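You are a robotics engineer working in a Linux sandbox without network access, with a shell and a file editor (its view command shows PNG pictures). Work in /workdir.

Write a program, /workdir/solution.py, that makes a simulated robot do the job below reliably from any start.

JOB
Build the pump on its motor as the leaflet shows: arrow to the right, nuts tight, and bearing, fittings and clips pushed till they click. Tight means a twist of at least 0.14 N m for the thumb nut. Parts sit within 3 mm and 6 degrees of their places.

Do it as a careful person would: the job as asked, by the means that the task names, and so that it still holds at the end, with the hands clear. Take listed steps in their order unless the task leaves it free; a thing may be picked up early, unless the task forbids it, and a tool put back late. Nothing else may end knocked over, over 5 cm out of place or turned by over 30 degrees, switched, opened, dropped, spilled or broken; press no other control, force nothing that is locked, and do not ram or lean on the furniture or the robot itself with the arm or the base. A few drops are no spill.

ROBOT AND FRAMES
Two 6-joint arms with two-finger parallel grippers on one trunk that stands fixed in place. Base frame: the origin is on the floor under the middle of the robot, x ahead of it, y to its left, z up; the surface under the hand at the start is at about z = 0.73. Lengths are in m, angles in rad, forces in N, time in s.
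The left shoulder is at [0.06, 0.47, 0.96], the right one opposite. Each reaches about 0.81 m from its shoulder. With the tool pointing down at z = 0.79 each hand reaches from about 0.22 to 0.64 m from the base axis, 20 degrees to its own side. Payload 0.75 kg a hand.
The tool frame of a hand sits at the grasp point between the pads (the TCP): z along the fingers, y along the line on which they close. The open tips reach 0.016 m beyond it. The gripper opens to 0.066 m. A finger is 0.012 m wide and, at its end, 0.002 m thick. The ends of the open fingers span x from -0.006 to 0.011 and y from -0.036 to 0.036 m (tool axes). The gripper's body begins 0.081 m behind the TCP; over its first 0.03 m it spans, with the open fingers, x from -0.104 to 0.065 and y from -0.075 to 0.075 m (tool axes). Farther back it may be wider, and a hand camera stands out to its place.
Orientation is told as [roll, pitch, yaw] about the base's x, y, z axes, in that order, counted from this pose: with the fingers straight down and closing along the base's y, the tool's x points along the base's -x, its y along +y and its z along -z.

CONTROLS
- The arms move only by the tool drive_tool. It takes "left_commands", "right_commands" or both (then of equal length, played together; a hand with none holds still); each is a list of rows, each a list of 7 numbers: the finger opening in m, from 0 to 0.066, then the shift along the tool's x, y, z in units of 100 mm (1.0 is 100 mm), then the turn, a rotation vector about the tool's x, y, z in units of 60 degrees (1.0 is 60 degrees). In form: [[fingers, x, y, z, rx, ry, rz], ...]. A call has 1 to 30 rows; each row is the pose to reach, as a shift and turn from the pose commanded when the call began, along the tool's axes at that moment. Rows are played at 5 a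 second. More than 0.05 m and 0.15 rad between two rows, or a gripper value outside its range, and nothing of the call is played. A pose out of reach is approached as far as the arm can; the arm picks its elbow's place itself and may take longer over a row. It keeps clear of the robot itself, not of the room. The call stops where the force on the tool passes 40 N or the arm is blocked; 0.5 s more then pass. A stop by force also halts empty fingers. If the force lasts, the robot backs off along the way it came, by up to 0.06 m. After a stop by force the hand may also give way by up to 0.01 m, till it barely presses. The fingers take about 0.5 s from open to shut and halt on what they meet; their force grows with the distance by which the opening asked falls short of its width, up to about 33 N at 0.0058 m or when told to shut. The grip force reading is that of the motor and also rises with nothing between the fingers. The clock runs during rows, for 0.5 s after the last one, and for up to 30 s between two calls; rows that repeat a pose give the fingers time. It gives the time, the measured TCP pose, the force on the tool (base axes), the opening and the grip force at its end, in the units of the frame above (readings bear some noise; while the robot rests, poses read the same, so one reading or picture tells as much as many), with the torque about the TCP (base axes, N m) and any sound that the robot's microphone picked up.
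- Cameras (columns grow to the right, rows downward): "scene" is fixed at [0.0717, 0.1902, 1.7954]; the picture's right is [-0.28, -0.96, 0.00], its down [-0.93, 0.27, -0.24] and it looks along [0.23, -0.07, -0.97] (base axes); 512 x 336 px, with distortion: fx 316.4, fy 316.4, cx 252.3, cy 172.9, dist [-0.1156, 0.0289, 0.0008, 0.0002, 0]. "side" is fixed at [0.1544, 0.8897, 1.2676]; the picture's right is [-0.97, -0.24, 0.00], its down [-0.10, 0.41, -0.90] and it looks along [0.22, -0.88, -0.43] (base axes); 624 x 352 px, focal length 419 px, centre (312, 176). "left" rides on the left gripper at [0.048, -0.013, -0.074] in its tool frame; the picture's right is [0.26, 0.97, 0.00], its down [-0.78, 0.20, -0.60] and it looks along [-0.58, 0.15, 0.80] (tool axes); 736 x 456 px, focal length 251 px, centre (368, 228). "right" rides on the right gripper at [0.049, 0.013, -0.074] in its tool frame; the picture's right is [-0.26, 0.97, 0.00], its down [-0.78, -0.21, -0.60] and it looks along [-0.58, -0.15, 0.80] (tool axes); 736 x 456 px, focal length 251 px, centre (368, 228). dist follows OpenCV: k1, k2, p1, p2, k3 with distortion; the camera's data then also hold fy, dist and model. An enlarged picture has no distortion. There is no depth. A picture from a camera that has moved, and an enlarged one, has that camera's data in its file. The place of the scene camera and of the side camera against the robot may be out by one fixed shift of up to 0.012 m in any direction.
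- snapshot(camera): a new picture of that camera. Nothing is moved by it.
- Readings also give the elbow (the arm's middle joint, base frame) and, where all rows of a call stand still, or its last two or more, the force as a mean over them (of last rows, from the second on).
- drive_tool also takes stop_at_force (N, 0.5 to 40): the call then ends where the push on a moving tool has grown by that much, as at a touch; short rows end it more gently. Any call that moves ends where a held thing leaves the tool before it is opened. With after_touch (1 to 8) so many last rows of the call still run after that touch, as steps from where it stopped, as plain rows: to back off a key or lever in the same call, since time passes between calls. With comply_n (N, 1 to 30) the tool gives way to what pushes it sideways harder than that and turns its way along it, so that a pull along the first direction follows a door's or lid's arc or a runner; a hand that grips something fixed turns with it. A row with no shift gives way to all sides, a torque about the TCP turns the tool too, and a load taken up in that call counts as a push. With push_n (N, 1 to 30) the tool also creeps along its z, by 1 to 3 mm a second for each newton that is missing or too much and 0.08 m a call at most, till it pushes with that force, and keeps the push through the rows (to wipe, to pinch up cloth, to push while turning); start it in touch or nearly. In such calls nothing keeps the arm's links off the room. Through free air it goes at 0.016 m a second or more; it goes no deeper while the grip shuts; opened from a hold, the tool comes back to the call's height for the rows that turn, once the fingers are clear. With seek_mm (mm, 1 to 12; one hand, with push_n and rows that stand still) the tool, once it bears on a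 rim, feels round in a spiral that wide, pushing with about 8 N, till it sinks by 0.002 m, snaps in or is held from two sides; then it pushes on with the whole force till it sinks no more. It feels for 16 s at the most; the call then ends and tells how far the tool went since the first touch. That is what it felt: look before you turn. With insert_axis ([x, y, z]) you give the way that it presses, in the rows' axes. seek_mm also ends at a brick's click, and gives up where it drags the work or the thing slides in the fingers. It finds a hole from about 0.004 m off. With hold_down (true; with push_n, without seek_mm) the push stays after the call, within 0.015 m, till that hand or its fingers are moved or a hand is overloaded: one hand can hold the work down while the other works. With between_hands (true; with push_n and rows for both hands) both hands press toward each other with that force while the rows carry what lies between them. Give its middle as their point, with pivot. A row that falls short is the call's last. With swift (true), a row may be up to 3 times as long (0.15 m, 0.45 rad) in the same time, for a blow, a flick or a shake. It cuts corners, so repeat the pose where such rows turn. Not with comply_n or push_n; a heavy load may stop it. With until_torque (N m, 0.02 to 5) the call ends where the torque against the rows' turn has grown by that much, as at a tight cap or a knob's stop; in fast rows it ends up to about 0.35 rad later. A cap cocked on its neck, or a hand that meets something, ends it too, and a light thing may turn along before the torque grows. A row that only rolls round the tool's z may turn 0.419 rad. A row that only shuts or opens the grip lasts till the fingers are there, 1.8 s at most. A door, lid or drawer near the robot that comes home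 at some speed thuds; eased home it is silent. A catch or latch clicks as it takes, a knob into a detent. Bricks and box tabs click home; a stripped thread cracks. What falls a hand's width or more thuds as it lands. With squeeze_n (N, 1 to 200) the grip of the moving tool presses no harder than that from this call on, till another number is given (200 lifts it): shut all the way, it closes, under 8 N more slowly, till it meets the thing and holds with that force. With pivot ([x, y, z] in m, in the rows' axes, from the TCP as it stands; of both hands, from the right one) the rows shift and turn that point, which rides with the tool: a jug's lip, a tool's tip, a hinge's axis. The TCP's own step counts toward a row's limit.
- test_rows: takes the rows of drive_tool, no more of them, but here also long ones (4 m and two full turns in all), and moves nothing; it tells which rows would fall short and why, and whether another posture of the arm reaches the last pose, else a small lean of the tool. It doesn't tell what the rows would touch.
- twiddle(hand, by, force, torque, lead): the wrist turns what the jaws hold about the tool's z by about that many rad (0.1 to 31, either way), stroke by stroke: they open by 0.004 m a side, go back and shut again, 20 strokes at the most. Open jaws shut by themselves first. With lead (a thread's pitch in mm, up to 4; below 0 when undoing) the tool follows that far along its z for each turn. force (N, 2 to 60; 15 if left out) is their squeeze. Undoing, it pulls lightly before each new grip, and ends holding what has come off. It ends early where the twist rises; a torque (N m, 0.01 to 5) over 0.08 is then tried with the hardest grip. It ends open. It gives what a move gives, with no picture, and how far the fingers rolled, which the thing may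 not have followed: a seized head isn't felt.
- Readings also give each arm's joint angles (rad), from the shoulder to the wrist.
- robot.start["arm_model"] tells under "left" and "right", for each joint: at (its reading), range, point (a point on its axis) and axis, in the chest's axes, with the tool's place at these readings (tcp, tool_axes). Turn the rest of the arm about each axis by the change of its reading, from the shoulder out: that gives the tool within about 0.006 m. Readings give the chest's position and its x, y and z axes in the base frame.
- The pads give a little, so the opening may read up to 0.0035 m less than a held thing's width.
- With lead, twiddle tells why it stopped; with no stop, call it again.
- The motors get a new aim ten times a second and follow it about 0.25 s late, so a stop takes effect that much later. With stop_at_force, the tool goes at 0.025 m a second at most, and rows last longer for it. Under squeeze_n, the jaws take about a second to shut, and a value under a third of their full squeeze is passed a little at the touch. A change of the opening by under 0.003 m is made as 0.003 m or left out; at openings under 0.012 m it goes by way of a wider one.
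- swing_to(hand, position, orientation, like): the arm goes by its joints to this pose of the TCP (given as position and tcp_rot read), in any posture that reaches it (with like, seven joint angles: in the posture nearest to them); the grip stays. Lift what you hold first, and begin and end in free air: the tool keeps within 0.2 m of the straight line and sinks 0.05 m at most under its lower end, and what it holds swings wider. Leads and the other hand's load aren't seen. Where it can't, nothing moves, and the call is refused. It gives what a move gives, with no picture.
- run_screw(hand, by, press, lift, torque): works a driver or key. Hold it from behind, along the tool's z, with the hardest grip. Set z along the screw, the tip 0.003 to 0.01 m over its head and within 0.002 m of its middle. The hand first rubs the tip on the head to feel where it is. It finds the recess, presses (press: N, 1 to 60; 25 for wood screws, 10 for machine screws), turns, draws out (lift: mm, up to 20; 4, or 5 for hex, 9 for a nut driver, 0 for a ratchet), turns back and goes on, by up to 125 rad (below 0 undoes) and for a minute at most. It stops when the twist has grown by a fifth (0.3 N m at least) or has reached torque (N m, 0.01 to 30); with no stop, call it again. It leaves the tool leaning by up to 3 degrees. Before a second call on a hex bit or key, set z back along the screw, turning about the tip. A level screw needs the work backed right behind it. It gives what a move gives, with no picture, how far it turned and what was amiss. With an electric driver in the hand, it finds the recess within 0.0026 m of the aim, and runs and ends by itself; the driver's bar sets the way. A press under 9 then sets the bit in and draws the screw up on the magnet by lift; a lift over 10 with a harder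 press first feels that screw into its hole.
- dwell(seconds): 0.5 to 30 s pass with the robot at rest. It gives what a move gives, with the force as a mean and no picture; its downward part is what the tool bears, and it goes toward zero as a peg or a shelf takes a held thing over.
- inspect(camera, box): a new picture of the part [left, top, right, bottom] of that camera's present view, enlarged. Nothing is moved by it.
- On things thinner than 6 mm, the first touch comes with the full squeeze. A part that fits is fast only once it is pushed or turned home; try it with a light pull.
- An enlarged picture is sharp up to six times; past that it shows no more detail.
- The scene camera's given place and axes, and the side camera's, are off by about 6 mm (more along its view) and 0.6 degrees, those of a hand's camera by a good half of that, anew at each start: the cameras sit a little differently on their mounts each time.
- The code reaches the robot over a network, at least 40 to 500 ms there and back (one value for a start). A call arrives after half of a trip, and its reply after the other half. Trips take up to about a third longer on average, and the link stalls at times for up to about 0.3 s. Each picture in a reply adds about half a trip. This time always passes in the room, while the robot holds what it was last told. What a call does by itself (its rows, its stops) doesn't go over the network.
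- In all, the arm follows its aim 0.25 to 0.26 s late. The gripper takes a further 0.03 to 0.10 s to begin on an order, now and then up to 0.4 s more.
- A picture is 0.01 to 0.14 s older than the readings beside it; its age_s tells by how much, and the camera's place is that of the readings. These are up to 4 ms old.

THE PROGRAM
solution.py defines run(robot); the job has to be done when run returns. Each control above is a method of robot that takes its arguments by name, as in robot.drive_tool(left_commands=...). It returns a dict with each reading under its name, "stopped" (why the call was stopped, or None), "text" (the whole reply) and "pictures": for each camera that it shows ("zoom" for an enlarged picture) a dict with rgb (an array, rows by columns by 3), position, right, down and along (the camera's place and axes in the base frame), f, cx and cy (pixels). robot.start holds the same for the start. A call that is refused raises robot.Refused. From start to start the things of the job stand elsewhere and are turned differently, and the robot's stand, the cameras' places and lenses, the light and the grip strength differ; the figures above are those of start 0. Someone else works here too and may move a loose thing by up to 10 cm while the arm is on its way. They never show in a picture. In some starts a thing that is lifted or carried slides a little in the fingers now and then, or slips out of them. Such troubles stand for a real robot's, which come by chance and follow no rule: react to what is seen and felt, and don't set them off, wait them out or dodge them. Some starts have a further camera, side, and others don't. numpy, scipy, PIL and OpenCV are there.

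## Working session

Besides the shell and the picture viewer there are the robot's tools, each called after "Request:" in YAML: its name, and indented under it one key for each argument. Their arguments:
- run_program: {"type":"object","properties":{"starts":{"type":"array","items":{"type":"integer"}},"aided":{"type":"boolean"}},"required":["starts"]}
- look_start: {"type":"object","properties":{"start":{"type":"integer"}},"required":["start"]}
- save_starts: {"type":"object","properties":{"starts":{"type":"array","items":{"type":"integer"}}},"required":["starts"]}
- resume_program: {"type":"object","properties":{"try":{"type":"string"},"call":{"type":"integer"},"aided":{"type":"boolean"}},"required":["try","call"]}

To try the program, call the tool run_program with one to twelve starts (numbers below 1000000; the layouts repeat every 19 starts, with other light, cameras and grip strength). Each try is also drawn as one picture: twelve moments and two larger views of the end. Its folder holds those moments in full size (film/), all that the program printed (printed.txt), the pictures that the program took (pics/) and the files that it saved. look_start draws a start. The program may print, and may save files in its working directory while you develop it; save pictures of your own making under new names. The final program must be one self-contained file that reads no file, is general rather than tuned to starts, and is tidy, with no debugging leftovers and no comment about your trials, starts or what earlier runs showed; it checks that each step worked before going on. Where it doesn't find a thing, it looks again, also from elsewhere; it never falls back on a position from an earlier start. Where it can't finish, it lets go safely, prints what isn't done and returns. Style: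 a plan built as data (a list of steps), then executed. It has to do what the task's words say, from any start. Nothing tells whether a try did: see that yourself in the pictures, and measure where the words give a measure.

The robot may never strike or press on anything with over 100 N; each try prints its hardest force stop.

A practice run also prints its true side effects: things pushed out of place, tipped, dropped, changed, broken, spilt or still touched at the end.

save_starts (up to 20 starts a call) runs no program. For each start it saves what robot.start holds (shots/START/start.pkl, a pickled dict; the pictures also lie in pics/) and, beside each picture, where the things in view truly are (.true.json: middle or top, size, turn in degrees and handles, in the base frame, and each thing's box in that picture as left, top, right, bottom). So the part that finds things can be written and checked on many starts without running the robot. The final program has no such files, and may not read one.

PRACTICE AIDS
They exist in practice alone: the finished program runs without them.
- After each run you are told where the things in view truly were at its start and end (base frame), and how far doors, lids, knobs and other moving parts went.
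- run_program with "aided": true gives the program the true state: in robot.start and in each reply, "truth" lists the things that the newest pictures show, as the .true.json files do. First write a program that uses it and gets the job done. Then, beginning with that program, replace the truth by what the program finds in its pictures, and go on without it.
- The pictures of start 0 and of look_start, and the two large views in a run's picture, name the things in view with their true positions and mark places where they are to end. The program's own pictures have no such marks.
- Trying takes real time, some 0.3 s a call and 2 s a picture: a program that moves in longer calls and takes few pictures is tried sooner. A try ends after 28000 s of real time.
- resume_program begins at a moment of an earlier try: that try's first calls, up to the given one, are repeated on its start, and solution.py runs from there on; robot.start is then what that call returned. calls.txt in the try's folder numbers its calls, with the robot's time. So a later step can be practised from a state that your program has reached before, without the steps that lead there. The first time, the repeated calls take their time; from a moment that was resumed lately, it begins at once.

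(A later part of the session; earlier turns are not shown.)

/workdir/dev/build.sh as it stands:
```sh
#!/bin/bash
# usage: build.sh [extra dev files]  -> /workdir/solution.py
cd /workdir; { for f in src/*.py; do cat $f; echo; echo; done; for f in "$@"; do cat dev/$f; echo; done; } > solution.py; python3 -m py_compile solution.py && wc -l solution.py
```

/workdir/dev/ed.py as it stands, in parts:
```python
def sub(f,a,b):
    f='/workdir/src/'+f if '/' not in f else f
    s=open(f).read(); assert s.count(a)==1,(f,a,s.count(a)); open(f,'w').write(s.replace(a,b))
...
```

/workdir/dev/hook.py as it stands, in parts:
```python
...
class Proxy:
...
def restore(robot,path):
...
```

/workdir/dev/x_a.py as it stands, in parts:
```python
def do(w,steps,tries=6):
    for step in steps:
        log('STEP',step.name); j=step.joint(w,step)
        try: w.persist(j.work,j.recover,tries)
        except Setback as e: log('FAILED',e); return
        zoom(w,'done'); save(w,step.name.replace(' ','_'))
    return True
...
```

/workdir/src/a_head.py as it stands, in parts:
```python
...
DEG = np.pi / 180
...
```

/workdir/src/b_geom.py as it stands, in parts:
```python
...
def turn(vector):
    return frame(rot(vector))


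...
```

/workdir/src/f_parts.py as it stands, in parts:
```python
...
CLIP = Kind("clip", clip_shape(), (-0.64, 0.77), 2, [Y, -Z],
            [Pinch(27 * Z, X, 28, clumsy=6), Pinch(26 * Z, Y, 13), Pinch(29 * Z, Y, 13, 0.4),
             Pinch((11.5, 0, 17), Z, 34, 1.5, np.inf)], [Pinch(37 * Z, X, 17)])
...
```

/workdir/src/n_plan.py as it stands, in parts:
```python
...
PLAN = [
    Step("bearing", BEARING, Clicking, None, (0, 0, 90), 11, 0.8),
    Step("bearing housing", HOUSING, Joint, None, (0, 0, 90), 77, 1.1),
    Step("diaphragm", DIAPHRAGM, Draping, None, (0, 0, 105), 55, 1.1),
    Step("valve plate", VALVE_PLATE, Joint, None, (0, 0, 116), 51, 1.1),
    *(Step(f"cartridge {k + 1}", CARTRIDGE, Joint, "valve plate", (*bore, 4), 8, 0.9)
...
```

```bash
cd /workdir; cat src/l_join.py src/m_screw.py src/n_plan.py
```

```text
# ---------------------------------------------------------------- joining parts

CHECK_LOOKS = [(0, 0.6, 0.17), (0.7, 0.5, 0.17), (-0.7, 0.5, 0.17)]
PUSHES = (7, 12, 16, 20, 24, 28, 32)


class Step:
    """A part of the pump: how it is joined, its seat on its parent, over what length it slides in and with what
    play (all in mm), and by how many degrees it may be turned in its seat."""

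    def __init__(self, name, kind, joint, parent, seat, entry, play, axes=None, turned=(0,)):
        self.name, self.kind, self.joint, self.parent = name, kind, joint, parent
        self.seats = [frame(axes, np.multiply(seat, MM)) @ turn(angle * DEG * Z) for angle in turned]
        self.entry, self.play = entry * MM, play * MM


class Joint:
    """The work on a part that is laid into its seat. Poses are in the motor's frame; every part goes in against
    its own z."""

    short = 0.0

    def __init__(self, shop, step):
        self.shop, self.eyes, self.step, self.kind = shop, shop.eyes, step, step.kind
        self.places = (self.eyes.built[step.parent].pose if step.parent else np.eye(4)) @ np.array(step.seats)
        self.seat = self.place = self.places[0]
        self.lead = max(step.entry + 0.015, (STUD_TOP + 0.01 - self.seat[2, 3]) * self.seat[2, 2])
        self.arm, self.inside = None, False

    def world(self, distance=0.0, aside=(0, 0)):
        """The part's pose so far before its seat, in the base frame."""
        return self.shop.errors.motor() @ self.seat @ shift(*aside, distance)

    def tool(self, distance, aside=(0, 0)):
        return self.world(distance, aside) @ inv(self.arm.held.pose)

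    def miss(self):
        """The step from the seat to the held part, in the seat's axes."""
        return gap(self.kind.twin(inv(self.world()) @ self.arm.tool() @ self.arm.held.pose, np.eye(4)), np.eye(4))

    def look(self):
        """Sees the held part and the pump in one picture; gives the miss."""
        arm = self.arm
        view = self.eyes.pump_top(arm, self.kind, inv(self.shop.errors.motor()) @ arm.tool() @ arm.held.pose)
        if not self.eyes.see_load(arm, view) and not self.inside:
            raise Setback(f"the {self.step.name} can't be made out in the fingers")
        self.eyes.see_pump(arm, view, guide=self.step.parent)
        log("   J", (self.miss() * KK).round(1), "F", arm.force.round(), tr(self.shop, self.kind.name.split()[-1], .83))
        return self.miss()

    def work(self):
        """Goes through the step, from wherever it has got to."""
        if not self.inside:
            self.bring()
            self.enter()
        if self.arm.held:
            self.drive()
            self.release()
        self.finish()

    def recover(self):
        arm = self.shop.holder()
        if arm and self.inside:
            if arm.opening < 0.6 * arm.held.width:
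                self.release()
        else:
            self.shop.regain()
            if arm and arm is self.arm and arm.held and norm(self.miss()[:3]) < self.lead - 0.005:
                arm.glide(self.tool(self.lead), 0.005, free=False)

    def fetch(self):
        self.arm, pose = self.shop.fetch(self.kind, self.places @ shift(z=self.short), self.world()[:3, 2] * self.lead)
        self.place = min(self.places, key=lambda place: norm(gap(self.kind.twin(place, pose), pose)[3:]))
        self.seat = self.kind.twin(self.place, pose)

    def bring(self):
        """Takes the part to where its way in begins, turned as suits the hand."""
        self.fetch()
        self.shop.go(self.arm, self.tool(self.lead))
        for _ in range(4):
            if norm(self.look()[:2]) < 0.003:
                return
            self.arm.glide(self.tool(self.lead))
        raise Setback(f"the {self.step.name} can't be held over its place")

    def line_up(self, aside):
        for _ in range(4):
            self.arm.friction.doubt()
            self.arm.glide(self.tool(self.step.entry + 0.005, aside), 0.006)
            miss = self.look()
            if norm(miss[:2] - aside) < 1.3 * self.step.play and norm(miss[3:]) < self.step.play / self.kind.radius:
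                return

    def enter(self, depth=0.003):
        """Tries the part in its seat's mouth, against the last miss and a little to one side, till it goes in."""
        step, trim = self.step, np.zeros(2)
        for aside in [np.zeros(2)] * 3 + list(circle(1.2 * step.play, 5)[[0, 2, 4, 1, 3]]):
            self.line_up(aside)
            for beyond in (0.002, 0.005):
                self.arm.glide(self.tool(step.entry - depth - beyond, aside + trim), 0.003, free=False)
                miss = self.look()
                if miss[2] < step.entry - depth:
                    self.inside = True
                    return
            self.sound(miss[2] - step.entry)
            trim = np.clip(trim + 0.6 * (aside - miss[:2]), -0.003, 0.003)
        raise Setback(f"the {step.name} doesn't go in")

    def sound(self, height):
        """The part stands on the seat's rim, which tells how far from the camera it truly is."""
        arm, held = self.arm, self.arm.held
        ray = unit(held.pose[:3, 3] - arm.camera[:3, 3])
        slope = ray @ held.pose[:3, 2]
        if abs(height) < 0.0025:
            held.pose = held.anchor = moved(held.pose, -0.7 * height * slope / (slope ** 2 + 0.1) * ray)

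    def lean(self, force):
        """Pushes on the held part, with the hand as it has to stand for the seat."""
        arm = self.arm
        stopped = arm.press(-force * self.world()[:3, 2], (arm.tool() @ arm.held.pose)[:3, 3], self.tool(self.miss()[2]))
        bends(arm)
        return stopped

    def drive(self):
        """Slides the part on to its seat."""
        if self.miss()[2] > 0.02:
            self.arm.glide(self.tool(0.011), 0.006, free=False)
            self.look()
        self.arm.glide(self.tool(-0.001), 0.003, free=False)
        for force in (3, 6):
            if self.look()[2] < 0.0015:
                break
            self.lean(force)

    def release(self):
        arm = self.arm
        arm.ease()
        self.shop.let_go(arm)
        self.eyes.list_part(self.step.name, Thing(self.kind, self.place))
        arm.glide(raised(arm.tool(), 0.03))

    def check(self):
        """Lists the part where it is seen, from elsewhere if need be; gives its distance from the seat."""
        name = self.step.name
        for look in (None, *CHECK_LOOKS):
            if look:
                self.shop.look_at(self.arm, self.world()[:3, 3], *look)
            seen = self.eyes.see_built(self.arm, name, self.step.parent)
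            if seen is not None:
                miss = gap(inv(self.place) @ seen, np.eye(4))
                log("   CHECK", name, miss * KK)
                step = (*np.clip(miss[:2], -0.0008, 0.0008), miss[2] * (miss[2] > 0.0015), 0, 0, miss[5])
                self.eyes.list_part(name, Thing(self.kind, self.place @ moved(np.eye(4), step)))
                return miss[2]
        self.eyes.list_part(name, None)
        self.inside = False
        raise Setback(f"the {name} isn't seen in its place")

    def push(self, forces, done=lambda: False):
        """Pushes the part on with the fingertips, harder and harder."""
        shop, motor = self.shop, self.shop.errors.motor
        choice = Place(shop.bench, shop.arms, self.kind, [motor() @ self.eyes.built[self.step.name].pose],
                       0.02 * self.world()[:3, 2], PICK_PLAY, grasps=self.kind.pushes).choice()
        if choice is None:
            raise Setback(f"no hand can push the {self.step.name}")
        arm, grasp, pose = choice[0], choice[1], inv(motor()) @ choice[2]
        self.arm = arm
        log("   PUSH", arm.side, grasp.lean / DEG, grasp.width)

        def tool(distance):
            return motor() @ pose @ shift(z=distance) @ inv(grasp.pose)

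        def look():
            self.eyes.see_pump(arm, self.eyes.pump_top(arm, self.kind, pose), guide=self.step.parent)
            return apply(inv(motor() @ pose) @ arm.tool(), grasp.tip) - apply(inv(grasp.pose), grasp.tip)
        arm.grip(grasp.width + PICK_PLAY)
        shop.go(arm, tool(self.lead))
        miss = look()
        for distance in (0.003, 0.001, 0.001, 0.001):
            arm.friction.doubt()
            arm.glide(tool(distance), 0.006)
            miss = look()
            log("   tip", miss * 1000)
            if norm(miss[:2]) < 0.0012 and miss[2] < 0.004:
                break
        arm.grip(grasp.width)
        arm.glide(tool(-0.005), 0.002, free=False)
        miss = look()
        for force in forces:
            arm.press(-force * self.world()[:3, 2], apply(arm.tool(), grasp.tip), tool(miss[2]))
            log("   read", (apply(inv(motor() @ pose) @ arm.tool(), grasp.tip) - apply(inv(grasp.pose), grasp.tip)) * 1000)
            if done() or arm.reply["stopped"]:
                break
            miss = look()
            log("   pushed", force, arm.force, miss * 1000); bends(arm)
            if norm(miss[:2]) > 0.005:
                break
        arm.ease()
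        arm.grip(grasp.width + PICK_PLAY)
        arm.glide(tool(0.025))

    def finish(self):
        if self.check() > 0.002:
            self.push((4, 8))
            if self.check() > 0.0025:
                raise Setback(f"the {self.step.name} stands proud of its seat")


class Draping(Joint):
    """The fingertips reach below the soft sheet, so it is let go a little above its seat."""

    short = 0.005

    def drive(self):
        for _ in range(3):
            hold = self.arm.held.pose
            short = max(0.007 - apply(inv(hold), TIP)[2] + 0.005 * abs(hold[0, 2]), 0) + 0.002
            self.arm.glide(self.tool(short), 0.005, free=False)
            if self.look()[2] < short + 0.002:
                break


class Clicking(Joint):
    """A part that is pushed till it is heard to click."""

    clicks = np.inf

    def heard(self):
        return sum(arm.clicks for arm in self.shop.arms)

    def clicked(self):
        return self.heard() > self.clicks

    def enter(self, depth=0.003):
        self.clicks = self.heard()
        super().enter(depth)

    def drive(self):
        """Leans harder and harder on the part, till it clicks or the fingers slide on it."""
        arm = self.arm
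        arm.glide(self.tool(-0.001), 0.003, free=False)
        limit = arm.tool()[:3, 3] @ self.world()[:3, 2] - max(self.look()[2], 0) - 0.006
        for force in PUSHES:
            if self.clicked() or self.lean(force) or self.clicked() or arm.tool()[:3, 3] @ self.world()[:3, 2] < limit:
                break
            self.look()

    def finish(self):
        self.check()
        if not self.clicked():
            self.push(PUSHES, self.clicked)
            self.check()
        if not self.clicked():
            raise Setback(f"the {self.step.name} doesn't click")
# ---------------------------------------------------------------- turning a nut

STROKE_STEP = 7 * DEG
STROKE_HOLDS = [Grasp(KNURL, lean * DEG).pose for lean in (0, 6, 12, 18, 24, 30, 36)]
STROKE_OPENING = 0.03
PITCH, TURNS = 0.0008, 6.0
TIGHT, WRIST_FRICTION = 0.14, 0.025


class Turning(Joint):
    """The work on a thumb nut: strokes about its stud, which the hand makes at a lean where it must."""

    turns = 0.0

    def height(self):
        return PITCH * max(TURNS - self.turns, 0)

    def at(self, hold, angles, sunk=0.0):
        """The tool's poses for a hold on the nut, so far clockwise."""
        return self.world(self.height() - sunk) @ np.array([turn(-angle * Z) for angle in angles]) @ inv(hold)

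    def sweep(self, arm, hold):
        """The angles of the longest stroke that the arm can make with this hold."""
        angles, obstacles = np.arange(-2 * np.pi, 2 * np.pi, STROKE_STEP), self.shop.bench.obstacles()
        tools = self.at(hold, angles)
        free = (discomfort(arm, tools) < 2.2) & (arm.linkage.slack(tools) > 0.012)
        free[1:] &= np.abs(np.diff(arm.posture_for(tools), axis=0)).max(axis=1) < 3 * STROKE_STEP
        free[free] = [self.shop.bench.clearance(arm, tool, STROKE_OPENING, obstacles) > 0.002 for tool in tools[free]]
        runs = [list(run) for good, run in itertools.groupby(range(len(angles)), free.__getitem__) if good]
        return angles[max(runs, key=len, default=[])]

    def swing(self, hold, angles, sunk=0.0):
        self.turns += len(angles) * STROKE_STEP / (2 * np.pi)
        return self.arm.follow(self.arm.posture_for(self.at(hold, angles, sunk)), free=False, settle=0)

    def twist(self, readings=1):
        """The torque with which the nut holds back the hand, from the wrist's last joint."""
        arm, axis = self.arm, self.arm.tool()[:3, 2]
        torques = [arm.torque] + [self.shop.robot.dwell(seconds=0.5)[f"{arm.side}_torque"] for _ in range(readings - 1)]
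        log("   twist", round(self.turns, 2), np.array(torques) @ axis / (self.world()[:3, 2] @ axis) * 100, arm.force, tr(self.shop))
        return np.mean(torques, axis=0) @ axis / (self.world()[:3, 2] @ axis) - WRIST_FRICTION

    def fetch(self):
        super().fetch()
        self.turns = 0.0
        angles = self.sweep(self.arm, self.arm.held.pose)
        if len(angles) < 4:
            self.shop.set_aside(self.arm)
            raise Setback(f"the {self.step.name} can't be turned in this grasp")
        self.seat = self.seat @ turn(-angles[1] * Z)

    def drive(self):
        """Starts the nut on its thread and tries it with a light pull."""
        arm, hold = self.arm, self.arm.held.pose
        self.inside = False
        angles = self.sweep(arm, hold)
        angles = angles[(angles > 0) & (angles.min(initial=1) < 4 * STROKE_STEP)]
        if not len(angles) or self.swing(hold, angles, 0.003):
            raise Setback(f"the {self.step.name} can't be turned on its stud")
        before = arm.tool()
        arm.press(3 * Z, before[:3, 3], raised(before, 0.002), (0.5, 1, 1))
        log("   pull", len(angles), (arm.tool()[2, 3] - before[2, 3]) * 1000, arm.force, tr(self.shop))
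        if arm.tool()[2, 3] - before[2, 3] > 0.003:
            raise Setback(f"the {self.step.name} hasn't taken the thread")
        self.inside = True

    def take(self, hold, angle):
        """Shuts the fingers on the nut where a stroke begins."""
        arm = self.arm
        self.eyes.list_part(self.step.name, Thing(self.kind, self.place @ shift(z=self.height())))
        for _ in range(4):
            self.eyes.see_pump(arm, self.eyes.pump_top(arm, self.kind, self.place))
            tool = self.at(hold, [angle])[0]
            if norm(gap(arm.tool(), tool)[:3]) < 0.0022:
                break
            arm.friction.doubt()
            arm.glide(tool)
        arm.grip(0)
        if arm.opening < 0.015:
            raise Setback(f"the fingers don't find the {self.step.name}")

    def stroke(self, hold, angles):
        """One stroke and the way back; gives the twist if the nut held back."""
        arm, done, twist = self.arm, 1, None
        self.take(hold, angles[0])
        while done < len(angles) and twist is None:
            part = angles[done:done + (15 if self.turns < TURNS - 0.7 else 4)]
            done += len(part)
            if self.swing(hold, part) or self.twist() > 0.1:
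                twist = self.twist(3)
        arm.grip(STROKE_OPENING)
        if arm.follow(arm.posture_for(self.at(hold, angles[:done][::-1])), settle=1):
            raise Setback(f"the hand was stopped beside the {self.step.name}")
        return twist

    def finish(self):
        """Turns the nut till three strokes in a row find it tight."""
        self.arm, hold, angles = max(((arm, hold, self.sweep(arm, hold)) for arm in self.shop.arms for hold in STROKE_HOLDS),
                                     key=lambda way: len(way[2]) * abs(way[1][2, 2]))
        log("   STROKES", self.arm.side, np.arccos(-hold[2, 2]) / DEG, len(angles))
        if len(angles) < 5:
            raise Setback(f"no hand can turn the {self.step.name}")
        self.arm.grip(STROKE_OPENING)
        self.shop.go(self.arm, raised(self.at(hold, angles[:1])[0], 0.025))
        twists = []
        while len(twists) < 3 or min(twists[-3:]) < TIGHT:
            if self.turns > TURNS + 2.5:
                raise Setback(f"the {self.step.name} doesn't get tight")
            twists.append(self.stroke(hold, angles) or 0)
        self.arm.glide(raised(self.arm.tool(), 0.025))
        log("   TIGHT", np.round(twists, 3), self.turns)
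        if self.check() > 0.003:
            raise Setback(f"the {self.step.name} stands proud of the cover")
# ---------------------------------------------------------------- the plan

PLAN = [
    Step("bearing", BEARING, Clicking, None, (0, 0, 90), 11, 0.8),
    Step("bearing housing", HOUSING, Joint, None, (0, 0, 90), 77, 1.1),
    Step("diaphragm", DIAPHRAGM, Draping, None, (0, 0, 105), 55, 1.1),
    Step("valve plate", VALVE_PLATE, Joint, None, (0, 0, 116), 51, 1.1),
    *(Step(f"cartridge {k + 1}", CARTRIDGE, Joint, "valve plate", (*bore, 4), 8, 0.9)
      for k, bore in enumerate(BORES[[0, 1, 3, 2]])),
    Step("cover", COVER, Joint, None, (0, 0, 128), 39, 1.1, rot(-90 * DEG * Z)),
    *(Step(f"thumb nut {k + 1}", NUT, Turning, None, (*STUDS[stud], 158), 9, 0.8)
      for k, stud in enumerate((0, 2, 1, 3))),
    *(Step(f"fitting {k + 1}", FITTING, Clicking, "cover", (30 * s, 0, 15), 10, 0.7, align(Z, s * X), (0, 30))
      for k, s in enumerate((1, -1))),
    *(Step(f"clip {k + 1}", CLIP, Clicking, "cover", (40 * s, 0, 6), 13, 0.5, rot(90 * DEG * Z))
      for k, s in enumerate((1, -1))),
]


def run(robot):
    shop, waiting = Workshop(robot), list(PLAN)
    try:
        shop.persist(shop.calibrate)
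        shop.persist(shop.survey)
        while waiting:
            joint = waiting[0].joint(shop, waiting[0])
            shop.persist(joint.work, joint.recover)
            print(f"Fitted: {waiting.pop(0).name}")
    except Setback as trouble:
        print(f"Stopped, as {trouble}. Not done: {', '.join(step.name for step in waiting)}")
    try:
        shop.persist(shop.stand_down, patience=3)
    except Setback as trouble:
        print(f"The hands aren't clear, as {trouble}")
```

```bash
cd /workdir; cat dev/hook.py dev/x_a.py dev/x_t.py dev/env.py dev/t44.py dev/o.sh dev/ed.py
```

```text
import os,pickle,time,sys,json
sys.path.insert(0,'/workdir/dev')
np.set_printoptions(precision=2,suppress=True,linewidth=200)
KK=np.array([1000]*3+[57.3]*3)
_out=open('out.txt','w'); _t0=time.time(); _calls=[0]
def log(*a):
    print(f'[{_calls[0]} {time.time()-_t0:.0f}s]',*a,file=_out); _out.flush()
def draw(view,items,gamma=0.7,blockers=None):
    im=(255*(view.rgb[:,:,::-1]/255.)**gamma).astype(np.uint8).copy()
    for shape,pose in items:
        t=Trace(shape,pose,view,blockers).search(3)
        if not len(t.points): continue
        m,w=t.misses(pose,1.5)
        for p,ww in zip(t.pixels,w): cv2.circle(im,(int(p[0]*16),int(p[1]*16)),18,(0,255,0) if ww>0.3 else (255,0,255),-1,cv2.LINE_AA,4)
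    return im
_n=[0]
def drawfit(fit,name):
    os.makedirs('fits',exist_ok=True); t=fit.traces[0]; im=(255*(t.view.rgb[:,:,::-1]/255.)**.7).astype(np.uint8).copy()
    if len(t.points):
        w=t.misses(fit.pose,1.5)[1]
        for p,ww in zip(t.view.project(apply(fit.pose,t.points))[0],w): cv2.circle(im,(int(p[0]*16),int(p[1]*16)),18,(0,255,0) if ww>0.3 else (255,0,255),-1,cv2.LINE_AA,4)
    _n[0]+=1; f=f'fits/{_n[0]:04d}_{name}.jpg'; cv2.putText(im,f'{_n[0]} {name} s={fit.support:.2f} z={fit.surprise:.1f}',(4,448),0,.6,(0,255,255),2); cv2.imwrite(f,im,[1,88]); return _n[0]
class Proxy:
    def __init__(s,r): s._r=r; s.start=s.first=r.start; s.Refused=r.Refused; s.last=r.start
    def __getattr__(s,n):
        f=getattr(s._r,n)
        def g(**k):
            _calls[0]+=1; r=f(**k)
            if 'truth' in r: s.truth=r['truth']
            extra=[x for x in r if 'sound' in x or 'hear' in x]
            if r.get('stopped') or extra: log('   ROBOT',n,r.get('stopped'),[(x,r[x]) for x in extra])
            s.last=r; return r
        return g
def pack(v): return (cv2.imencode('.jpg',v.rgb,[1,97,cv2.IMWRITE_JPEG_SAMPLING_FACTOR,cv2.IMWRITE_JPEG_SAMPLING_FACTOR_444])[1],v.f,v.centre,v.pose)
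def keep_scan(g,marked):
    os.makedirs('fits',exist_ok=True); _n[0]+=1
    px,d=g.view.project(GRID); im=(255*(sample(g.view.rgb,px)[:,:,::-1]/255.)**.7).astype(np.uint8); im[~g.view.holds(px)|(d<.05)]=0
    im=np.ascontiguousarray(im); cv2.drawContours(im,cv2.findContours(marked,cv2.RETR_LIST,cv2.CHAIN_APPROX_NONE)[0],-1,(0,255,0),1)
    cv2.imwrite(f'fits/{_n[0]:04d}_scan.jpg',im[::-1,::-1],[1,88]); log('scan',_n[0],g.wood)
def note(name,fit): log(name,drawfit(fit,name),f's={fit.support:.2f} z={fit.surprise:.1f} n={fit.count}',fit.pose[:3,3]*1000)
def start_no(): return int(os.getcwd().split('start')[-1].split('_')[0])
def true_things():
    import glob; out={}
    for f in glob.glob(f'/workdir/shots/{start_no()%19}/pics/*.true.json'):
        for t in json.load(open(f))['things']: out[(t['name'],tuple(t['centre']))]=t
    return list(out.values())
def check_things(things):
    left=list(things)
    for t in true_things():
        c=np.array(t['centre']); near=[x for x in left if norm((x.middle()-c)[:2])<.02 and x.kind is not HOLDER]
        if not near: log('MISSING',t['name'],c); continue
        x=min(near,key=lambda x:norm(x.middle()-c)); left.remove(x)
        tilt=angle_between(x.pose[:3,2],Z)/DEG
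        log('ok ' if x.kind.name.split()[-1] in t['name'] and abs(tilt-t['tilt'])<20 else 'WRONG',t['name'],x.kind.name,(x.middle()-c)*1000,t['tilt'],round(tilt))
    for x in left: log('EXTRA',x.kind.name,x.middle()*1000)
KN={k.name:k for k in KINDS}
def save(w,tag,extra=None):
    T=lambda t:t and (t.kind.name,t.pose,t.width)
    d=dict(start=w.robot.first,calls=_calls[0],nearest=w.bench.nearest,E=w.errors.__dict__,things=[T(t) for t in w.bench.things],built={k:T(t) for k,t in w.eyes.built.items()},
           leaflet=w.bench.furniture.hulls[1:],arms=[dict(fr={k:v for k,v in a.friction.__dict__.items() if k!='linkage'},aim=a.aim,jaws=a.jaws,camera=a.camera,held=T(a.held)) for a in w.arms],extra=extra)
    pickle.dump(d,open(f'state_{tag}.pkl','wb')); log('SAVED',tag,'call',_calls[0],'clock',w.robot.last.get('clock'))
def restore(robot,path):
    d=pickle.load(open(path,'rb')); now=robot.start; robot.start=robot.first=d['start']; w=Workshop(robot); _calls[0]=d['calls']
    T=lambda t:t and Thing(KN[t[0]],t[1],t[2])
    w.errors.__dict__.update(d['E']); w.bench.things=[T(t) for t in d['things']]; w.bench.nearest=d.get('nearest',.25); w.eyes.built={k:T(t) for k,t in d['built'].items()}; w.eyes.rebuild()
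    if d['leaflet']: w.bench.furnish(Shape().solid(d['leaflet'][0]/MM))
    for a,x in zip(w.arms,d['arms']):
        a.friction.__dict__.update(x['fr']); a.aim,a.jaws,a.camera,a.held=x['aim'],x['jaws'],x['camera'],T(x['held'])
        if 'left_opening' in now: a.read(now)
    if 'left_opening' not in now:
        r=robot.dwell(seconds=.5); [a.read(r) for a in w.arms]
    return w,d['extra']
def zoom(w,name,cam='side',point=None,r=.06):
    p=w.robot.first['pictures'].get(cam)
    if p is None: return
    v=View(p); px,d=v.project(apply(w.errors.motor(),.12*Z) if point is None else point); h=max(r*v.f/d,v.size[1]/12); hw=h*v.size[0]/v.size[1]
    px=np.clip(px,(hw,h),v.size-(hw,h)); z=w.robot.inspect(camera=cam,box=[int(x) for x in(px[0]-hw,px[1]-h,px[0]+hw,px[1]+h)])['pictures']['zoom']
    _n[0]+=1; cv2.imwrite(f'fits/{_n[0]:04d}_{cam}_{name}.jpg',(255*(np.asarray(z['rgb'])[:,:,::-1]/255.)**.7).astype(np.uint8)); log('zoom',_n[0],name)
os.makedirs('fits',exist_ok=True)
VERBOSE=[False]
def trace_move(arm,goal,before,way):
    if VERBOSE[0]:
        J=arm.linkage.jacobian(arm.joints); f=lambda v:' '.join(f'{x:6.1f}' for x in v*1000)
        log('   want',f(goal-before),'| over',f(arm.joints-goal),'| mm',f(J[:3]@(arm.joints-goal)),'| E',f(arm.friction.state[:3]),'| mu',arm.friction.state[18:])
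_sb=[0]
def setback(w,e):
    _sb[0]+=1; log('SETBACK',e)
    try: zoom(w,'setback'); save(w,f'setback{_sb[0]}')
    except Exception as x: log('nosave',x)
def tr(w,name='nut',z=.85):
    return [(x['centre'],x['yaw'],x['tilt']) for x in getattr(w.robot,'truth',[]) if name in x['name'] and x['centre'][2]>z]
def bends(arm):
    tau=-arm.linkage.jacobian(arm.joints).T@np.append(arm.force,arm.torque); d=arm.aim-arm.joints-arm.friction.offset(arm.joints)
    log('   BEND',(d*1000).round(),'tau',tau.round(2),'F',arm.force.round(1),arm.torque)
def do(w,steps,tries=6):
    for step in steps:
        log('STEP',step.name); j=step.joint(w,step)
        try: w.persist(j.work,j.recover,tries)
        except Setback as e: log('FAILED',e); return
        zoom(w,'done'); save(w,step.name.replace(' ','_'))
    return True
def begin(robot):
    w=Workshop(Proxy(robot)); w.persist(w.calibrate); w.persist(w.survey); check_things(w.bench.things); save(w,'survey'); return w
def other_views(w,arm,point,tag,looks=((0,.9,.17),(.7,.8,.17),(-.6,.7,.18)),r=.045,own=True):
    o=w.arms[arm is w.arms[0]]; V=[]
    pts=point+np.array([(x,y,z) for x in(-1,1) for y in(-1,1) for z in(-1,1)])*r*.6
    if own: v=arm.look(pts,.003); V.append(pack(v.placed(inv(w.errors.motor())@arm.tool()@v.pose)))
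    for yaw,lean,d in looks:
        axes=leaning(heading(point-o.linkage.shoulder)+yaw*o.outward,lean); ray=axes@o.camera[:3,:3]@unit([0,-.42,1])
        try: travel(w.bench,o,within_reach(o,frame(axes,point-ray*d-axes@o.camera[:3,3])))
        except Setback as e: log(e); continue
        v=o.look(pts,.003); V.append(pack(v.placed(inv(w.errors.motor())@o.tool()@v.pose)))
    pickle.dump((V,arm.held and inv(w.errors.motor())@arm.tool()@arm.held.pose),open(f'views_{tag}.pkl','wb')); w.park(o)
class Ramp(Clicking):
    def drive(self):
        arm=self.arm; arm.glide(self.tool(-0.001), 0.003, free=False); self.look(); t0=arm.tool(); ax=self.world()[:3,2]
        for force in (3,6,9,12,15,18,21,24,27):
            self.lean(force); bends(arm); self.look(); adv=(t0[:3,3]-arm.tool()[:3,3])@ax; log('   lean',force,adv*1000,arm.held.pose[:3,3]*1000)
            if adv>.005 or arm.reply['stopped']: break
def run(robot):
    w,_=restore(Proxy(robot),'/workdir/runs/031_start2/state_cover.pkl')
    PLAN[13].joint=PLAN[15].joint=Ramp
    class Tips(Clicking):
        def drive(self): self.arm.glide(self.tool(-0.001), 0.003, free=False); self.look()
    PLAN[14].joint=PLAN[16].joint=Tips
    do(w,PLAN[13:],2)
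import glob,sys,pickle,os,json,time
for _f in sorted(glob.glob('/workdir/src/*.py')):
    exec(compile(open(_f).read(),_f,'exec'),globals())
np.set_printoptions(precision=3,suppress=True,linewidth=170)
sys.path.insert(0,'/workdir/dev')
from mont import mont
def draw(view,items,gamma=0.7,blockers=None):
    im=(255*(view.rgb[:,:,::-1]/255.)**gamma).astype(np.uint8).copy()
    for shape,pose in items:
        t=Trace(shape,pose,view,blockers).search(3)
        if not len(t.points): continue
        m,w=t.misses(pose,1.5)
        for p,ww in zip(t.pixels,w):
            cv2.circle(im,(int(p[0]*16),int(p[1]*16)),20,(0,255,0) if ww>0.3 else (255,0,255),-1,cv2.LINE_AA,4)
    return im
def loadlog(n):
    d=glob.glob(f'/workdir/runs/{n:03d}_*')[0]
    return pickle.load(open(d+'/log.pkl','rb'))
def zooms(log): return [r['pictures']['zoom'] for n,k,r in log if n=='inspect']
def fitparams(build,params,free,views,poses,cov,iters=4,reach=(12,8,5,3,3),blockers=None,sig=2.0):
    """joint fit of shape parameters and one pose per view"""
    params=dict(params); p0=dict(params); pri=list(poses); poses=list(poses); hold=np.linalg.inv(cov)
    for R in reach:
        sh=build(**params); alts=[build(**{**params,k:params[k]+1e-3}) for k in free]
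        n=len(free); N=n+6*len(views)
        data=[]
        for v,P in zip(views,poses):
            t=Trace(sh,P,v,blockers,spacing=3).search(R); eye=apply(inv(P),v.pose[:3,3])
            base=sh.outline(eye)[0]
            D=np.array([(a.outline(eye)[0][t.index]-t.points)/1e-3 if len(a.outline(eye)[0])==len(base) else 0*t.points for a in alts]).reshape(n,len(t.index),3)
            data.append((t,t.points.copy(),D))
        dp=np.zeros(n)
        for scale in np.geomspace(.6*R,max(.25*R,.8),6):
            H=np.zeros((N,N)); g=np.zeros(N); H[:n,:n]+=np.eye(n)/sig**2; g[:n]+=np.array([p0[k]-params[k] for k in free]-dp)/sig**2
            for i,(t,pts,D) in enumerate(data):
                t.points=pts+np.tensordot(dp,D,1); P=poses[i]
                m,w=t.misses(P,scale); J=t.jacobian(P); Jp=np.einsum('ij,kij->ik',J[:,:3]@P[:3,:3],D)
                A=np.zeros((len(m),N)); A[:,:n]=Jp; A[:,n+6*i:n+6*i+6]=J
                H+=(A.T*w)@A/scale**2; g+=(A.T*w)@m/scale**2
                s=slice(n+6*i,n+6*i+6); H[s,s]+=hold; g[s]+=hold@gap(pri[i],P)
            d=np.linalg.solve(H,g); dp+=d[:n]
            poses=[moved(P,d[n+6*i:n+6*i+6]) for i,P in enumerate(poses)]
        for k,x in zip(free,dp): params[k]+=x
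    sd=np.sqrt(np.diag(np.linalg.inv(H))[:n])
    print(', '.join(f'{k}={params[k]:.2f}({s:.2f})' for k,s in zip(free,sd)))
    return params,poses
def fitgen(items,p,free,sig,reach=(12,8,5,3,3),blockers=None,verbose=True):
    """items(p)->[(shape,pose,view)]; numeric fit of the named parameters"""
    p=dict(p); p0=dict(p); s=np.array([sig.get(k,2.) if isinstance(sig,dict) else sig for k in free])
    for R in reach:
        base=items(p); alts=[items({**p,k:p[k]+1e-3}) for k in free]; data=[]
        for i,(sh,P,v) in enumerate(base):
            t=Trace(sh,P,v,blockers,spacing=3).search(R)
            if not len(t.points): continue
            J=np.zeros((len(t.points),len(free))); n0=len(sh.outline(apply(inv(P),v.pose[:3,3]))[0])
            for j,a in enumerate(alts):
                sh2,P2,v2=a[i]; o=sh2.outline(apply(inv(P2),v2.pose[:3,3]))[0]
                if len(o)==n0: J[:,j]=((v2.project(apply(P2,o[t.index]))[0]-t.pixels)*t.normals).sum(1)/1e-3
            data.append((t,P,J,t.offsets.copy()))
        dp=np.zeros(len(free))
        for scale in np.geomspace(.6*R,max(.25*R,.8),7):
            H=np.diag(1/s**2); g=(np.array([p0[k]-p[k] for k in free])-dp)/s**2; W=[]
            for t,P,J,o in data:
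                t.offsets=o-(J@dp)[:,None]; m,w=t.misses(P,scale); H=H+(J.T*w)@J/scale**2; g=g+(J.T*w)@m/scale**2; W.append(w.mean())
            dp+=np.linalg.solve(H,g)
        for k,x in zip(free,dp): p[k]+=x
    sd=np.sqrt(np.diag(np.linalg.inv(H)))
    if verbose: print(', '.join(f'{k}={p[k]:.2f}({x:.2f})' for k,x in zip(free,sd)),'| support',np.round(W,2))
    return p
def P6(p,n): return frame(rot(np.array([p[n+k] for k in 'abc'])*DEG),np.array([p[n+k] for k in 'xyz'])*MM)
def scatter(xs,ys,title='',size=(310,230),cols=None,lines=False):
    im=np.full((size[1],size[0],3),255,np.uint8); xs=np.asarray(xs,float); ys=np.asarray(ys,float)
    x0,x1,y0,y1=xs.min(),xs.max()+1e-9,ys.min(),ys.max()+1e-9
    P=lambda x,y:(int(10+(x-x0)/(x1-x0)*(size[0]-20)),int(size[1]-10-(y-y0)/(y1-y0)*(size[1]-35)))
    cv2.line(im,P(0,y0),P(0,y1),(200,200,200)); cv2.line(im,P(x0,0),P(x1,0),(200,200,200))
    for k,(x,y) in enumerate(zip(xs,ys)):
        cv2.circle(im,P(x,y),2,cols[k] if cols is not None else (0,0,0),-1)
        if lines and k: cv2.line(im,P(xs[k-1],ys[k-1]),P(x,y),(150,150,150))
    cv2.putText(im,f'{title} x[{x0:.1f},{x1:.1f}] y[{y0:.1f},{y1:.1f}]',(3,12),0,.38,(0,0,180),1); cv2.rectangle(im,(0,0),size,(0,0,0))
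    return im
def note(*a): pass
def keep_scan(*a): pass
log=print
def unpack(p):
    v=object.__new__(View); v.__dict__.update(rgb=cv2.imdecode(p[0],1),f=p[1],centre=p[2],pose=p[3],size=np.array([736,456]),cache={}); return v
def truth(s):
    out={}
    for f in glob.glob(f'/workdir/shots/{s%19}/pics/*.true.json'):
        for t in json.load(open(f))['things']: out[(t['name'],tuple(t['centre']))]=t
    return list(out.values())
def pic(run,n):
    f=glob.glob(f'/workdir/runs/{run}/pics/{n:03d}_*.png')[0]; d=json.load(open(f[:-3]+'json')); d['rgb']=cv2.imread(f)[:,:,::-1].copy()
    return d
KN={k.name:k for k in KINDS}
def trace_move(*a): pass
def state(path):
    class R: pass
    d=pickle.load(open(path,'rb')); r=R(); r.start=d['start']; w=Workshop(r); T=lambda t:t and Thing(KN[t[0]],t[1],t[2])
    w.errors.__dict__.update(d['E']); w.bench.things=[T(t) for t in d['things']]; w.bench.nearest=d.get('nearest',.25); w.eyes.built={k:T(t) for k,t in d['built'].items()}; w.eyes.rebuild()
    if d['leaflet']: w.bench.furnish(Shape().solid(d['leaflet'][0]/MM))
    for a,x in zip(w.arms,d['arms']): a.friction.__dict__.update(x['fr']); a.aim,a.jaws,a.camera,a.held=x['aim'],x['jaws'],x['camera'],T(x['held'])
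    return w
def on_pump(w,run,n,shape=None):
    """view posed in the motor frame"""
    v=View(pic(run,n)); M=w.errors.motor()
    f=locate(shape or w.eyes.pump,[v],[moved(M,(0,0,0,*t)) for t in tilts(4*DEG)],spread(.03,5*DEG),.04,tries=6)
    return v.placed(inv(f.pose)@v.pose),f.support
def setback(w,e): print('SETBACK',e)
from env import *
M=pickle.load(open('motors.pkl','rb'))
TN={'drive bearing':BEARING,'bearing housing':HOUSING,'pump diaphragm':DIAPHRAGM,'valve plate':VALVE_PLATE,'valve cartridge':CARTRIDGE,'pump cover':COVER,'thumb nut':NUT,'port fitting':FITTING,'port clip':CLIP}
class R: pass
def world(s):
    r=R(); r.start=pickle.load(open(f'../shots/{s}/start.pkl','rb')); w=Workshop(r); w.errors.motor_guess=shift(*M[s][:2,3],MOTOR_FOOT)
    b=w.bench; b.furnish(Shape().add(LEAFLET,shift(M[s][0,3]+.225,M[s][1,3],TABLE)))
    for t in truth(s):
        if t['name'] not in TN: continue
        k=TN[t['name']]; rest=k.rests[0] if k not in(CARTRIDGE,CLIP) else k.rests[(t['tilt']==90)==(k is CARTRIDGE)]
        b.things.append(Thing(k,shift(*t['centre'][:2],t['foot_top_z'][0] if t['foot_top_z'][0]>.73 else TABLE)@turn(t['yaw']*DEG*Z)@rest))
    return w
def lean(arm,tool): return f'{np.arctan2(-tool[2,0],-tool[2,2])/DEG:.0f}/{np.arcsin(tool[2,1])/DEG:.0f}'
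if __name__=='__main__':
  which=eval(sys.argv[1])
  for s in map(int,sys.argv[2:]):
    w=world(s); b=w.bench; out=[]; t0=time.time(); globals()["log"]=lambda *a:None
    for i,step in enumerate(PLAN):
        j=step.joint(w,step); k=step.kind; th=[t for t in b.things if t.kind is k]; leg=None
        if not th:
            th=[Thing(k,shift(.4,-.3 if M[s][1,3]<.1 else -.1,TABLE)@k.rests[0])]; b.things+=th
        if i in which:
          txt=k.name.split()[-1][:4]+':'
          for n in range(4):
            try: leg=w.choose(k,w.errors.motor()@j.places@shift(z=j.short),j.world()[:3,2]*j.lead)
            except Setback as e: txt+='FAIL'; leg=None; break
            txt+=f'{leg.arm.side[0]}{lean(leg.arm,leg.pick)}'
            if leg.final: txt+=f'>{lean(leg.arm,leg.pose@inv(leg.grasp.pose))}={leg.cost:.1f}'; break
            leg.thing.pose=leg.pose; txt+='>>'
          if k is NUT and leg:
            txt+=f'[{len(j.sweep(leg.arm,leg.grasp.pose))*7} '+' '.join(f'{max(len(j.sweep(a,H)) for a in w.arms)*7}' for H in STROKE_HOLDS)+']'
          out.append(txt)
        b.things.remove(leg.thing if leg else th[0]); w.eyes.list_part(step.name,Thing(k,j.place))
        if i in which and k.pushes:
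            c=Place(b,w.arms,k,[j.world()],.02*j.world()[:3,2],0,grasps=k.pushes).choice()
            out.append('(nopush)' if c is None else f'({c[0].side[0]}{lean(c[0],c[2]@inv(c[1].pose))} w{c[1].width*1000:.0f})')
    print(s,M[s][:2,3].round(2),' '.join(out),f'{time.time()-t0:.0f}s',flush=True)
#!/bin/bash
# o.sh RUN [pattern to keep]
cut -c1-${W:-170} /workdir/runs/$1*/out.txt | grep -v '^\[[0-9]* [0-9]*s\] \(load\|sight\|  *\[\|patch\|scan\|zoom\|fingers\|spot\|ok \|[a-z_]* [0-9]* s=\)' | grep -v "${X:-want}" | sed 's/  */ /g'
def sub(f,a,b):
    f='/workdir/src/'+f if '/' not in f else f
    s=open(f).read(); assert s.count(a)==1,(f,a,s.count(a)); open(f,'w').write(s.replace(a,b))
def between(f,a,b,new):
    f='/workdir/src/'+f if '/' not in f else f
    s=open(f).read(); i=s.index(a); j=s.index(b,i+1) if b else len(s); open(f,'w').write(s[:i]+new+s[j:])
```

```bash
cd /workdir/dev; python3 - <<'E'
from ed import *
sub('/workdir/dev/t44.py',"@turn(t['yaw']*DEG*Z)@rest))","@turn((t['yaw']-(90 if k is CLIP and rest is k.rests[0] else 0))*DEG*Z)@rest))")
E
cat > x_t.py <<'E'
def run(robot):
    w,_=restore(Proxy(robot),'/workdir/runs/031_start2/state_cover.pkl')
    do(w,PLAN[9:11],3)
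E
./build.sh hook.py x_a.py x_t.py; nohup python3 t44.py 'range(0,17)' 0 1 2 3 4 5 6 7 8 9 10 11 12 13 14 15 16 17 18 > o1.txt 2>&1 &
```

```text
2274 solution.py
```

Request:
resume_program:
  try: "031_start2"
  call: 422
  aided: true

```text
start 2: the program ran to its end; ended at 1147 s after 262 calls; force stops 0; side effects: none; picture: runs/036_start2/film.png
truly, at the start (base frame, m): bearing housing middle [0.539, 0.272, 0.741], turned 15.0 degrees; pump diaphragm middle [0.596, 0.185, 0.735], turned -14.0 degrees; valve plate middle [0.334, 0.124, 0.736], turned 28.0 degrees; valve cartridge middle [0.302, 0.295, 0.739], turned -126.0 degrees; valve cartridge middle [0.383, 0.25, 0.739], turned 74.0 degrees; valve cartridge middle [0.637, 0.387, 0.739], turned 116.0 degrees; valve cartridge middle [0.612, 0.266, 0.739], turned -159.0 degrees; pump cover middle [0.449, -0.28, 0.745], turned 4.0 degrees; drive bearing middle [0.452, 0.323, 0.737], turned 17.0 degrees; thumb nut middle [0.336, 0.019, 0.737], turned 69.0 degrees; thumb nut middle [0.284, 0.038, 0.737], turned 15.0 degrees; thumb nut middle [0.503, -0.036, 0.737], turned 71.0 degrees; thumb nut middle [0.398, -0.041, 0.737], turned 16.0 degrees; port fitting middle [0.409, 0.529, 0.742], turned 108.0 degrees; port clip middle [0.569, -0.013, 0.737], turned -76.0 degrees; port fitting middle [0.335, -0.13, 0.742], turned 72.0 degrees
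truly, at the end (base frame, m): bearing housing middle [0.46, 0.15, 0.833], turned 0.0 degrees; pump diaphragm middle [0.46, 0.15, 0.842], turned 0.0 degrees; valve plate middle [0.46, 0.15, 0.854], turned 90.0 degrees; pump cover middle [0.46, 0.15, 0.875], turned -90.0 degrees; thumb nut middle [0.336, 0.019, 0.737], turned 69.0 degrees; thumb nut middle [0.284, 0.038, 0.737], turned 15.0 degrees; thumb nut middle [0.503, -0.036, 0.737], turned 71.0 degrees; thumb nut middle [0.482, 0.172, 0.897], turned 168.0 degrees; port fitting middle [0.409, 0.529, 0.742], turned 108.0 degrees; port clip middle [0.569, -0.013, 0.737], turned -76.0 degrees; port fitting middle [0.335, -0.13, 0.742], turned 72.0 degrees; port clip middle [0.252, -0.125, 0.737], turned -54.0 degrees; leaflet middle [0.782, 0.201, 0.863], turned -89.0 degrees; pump parts board middle [0.39, 0.42, 0.737], turned -90.0 degrees
```

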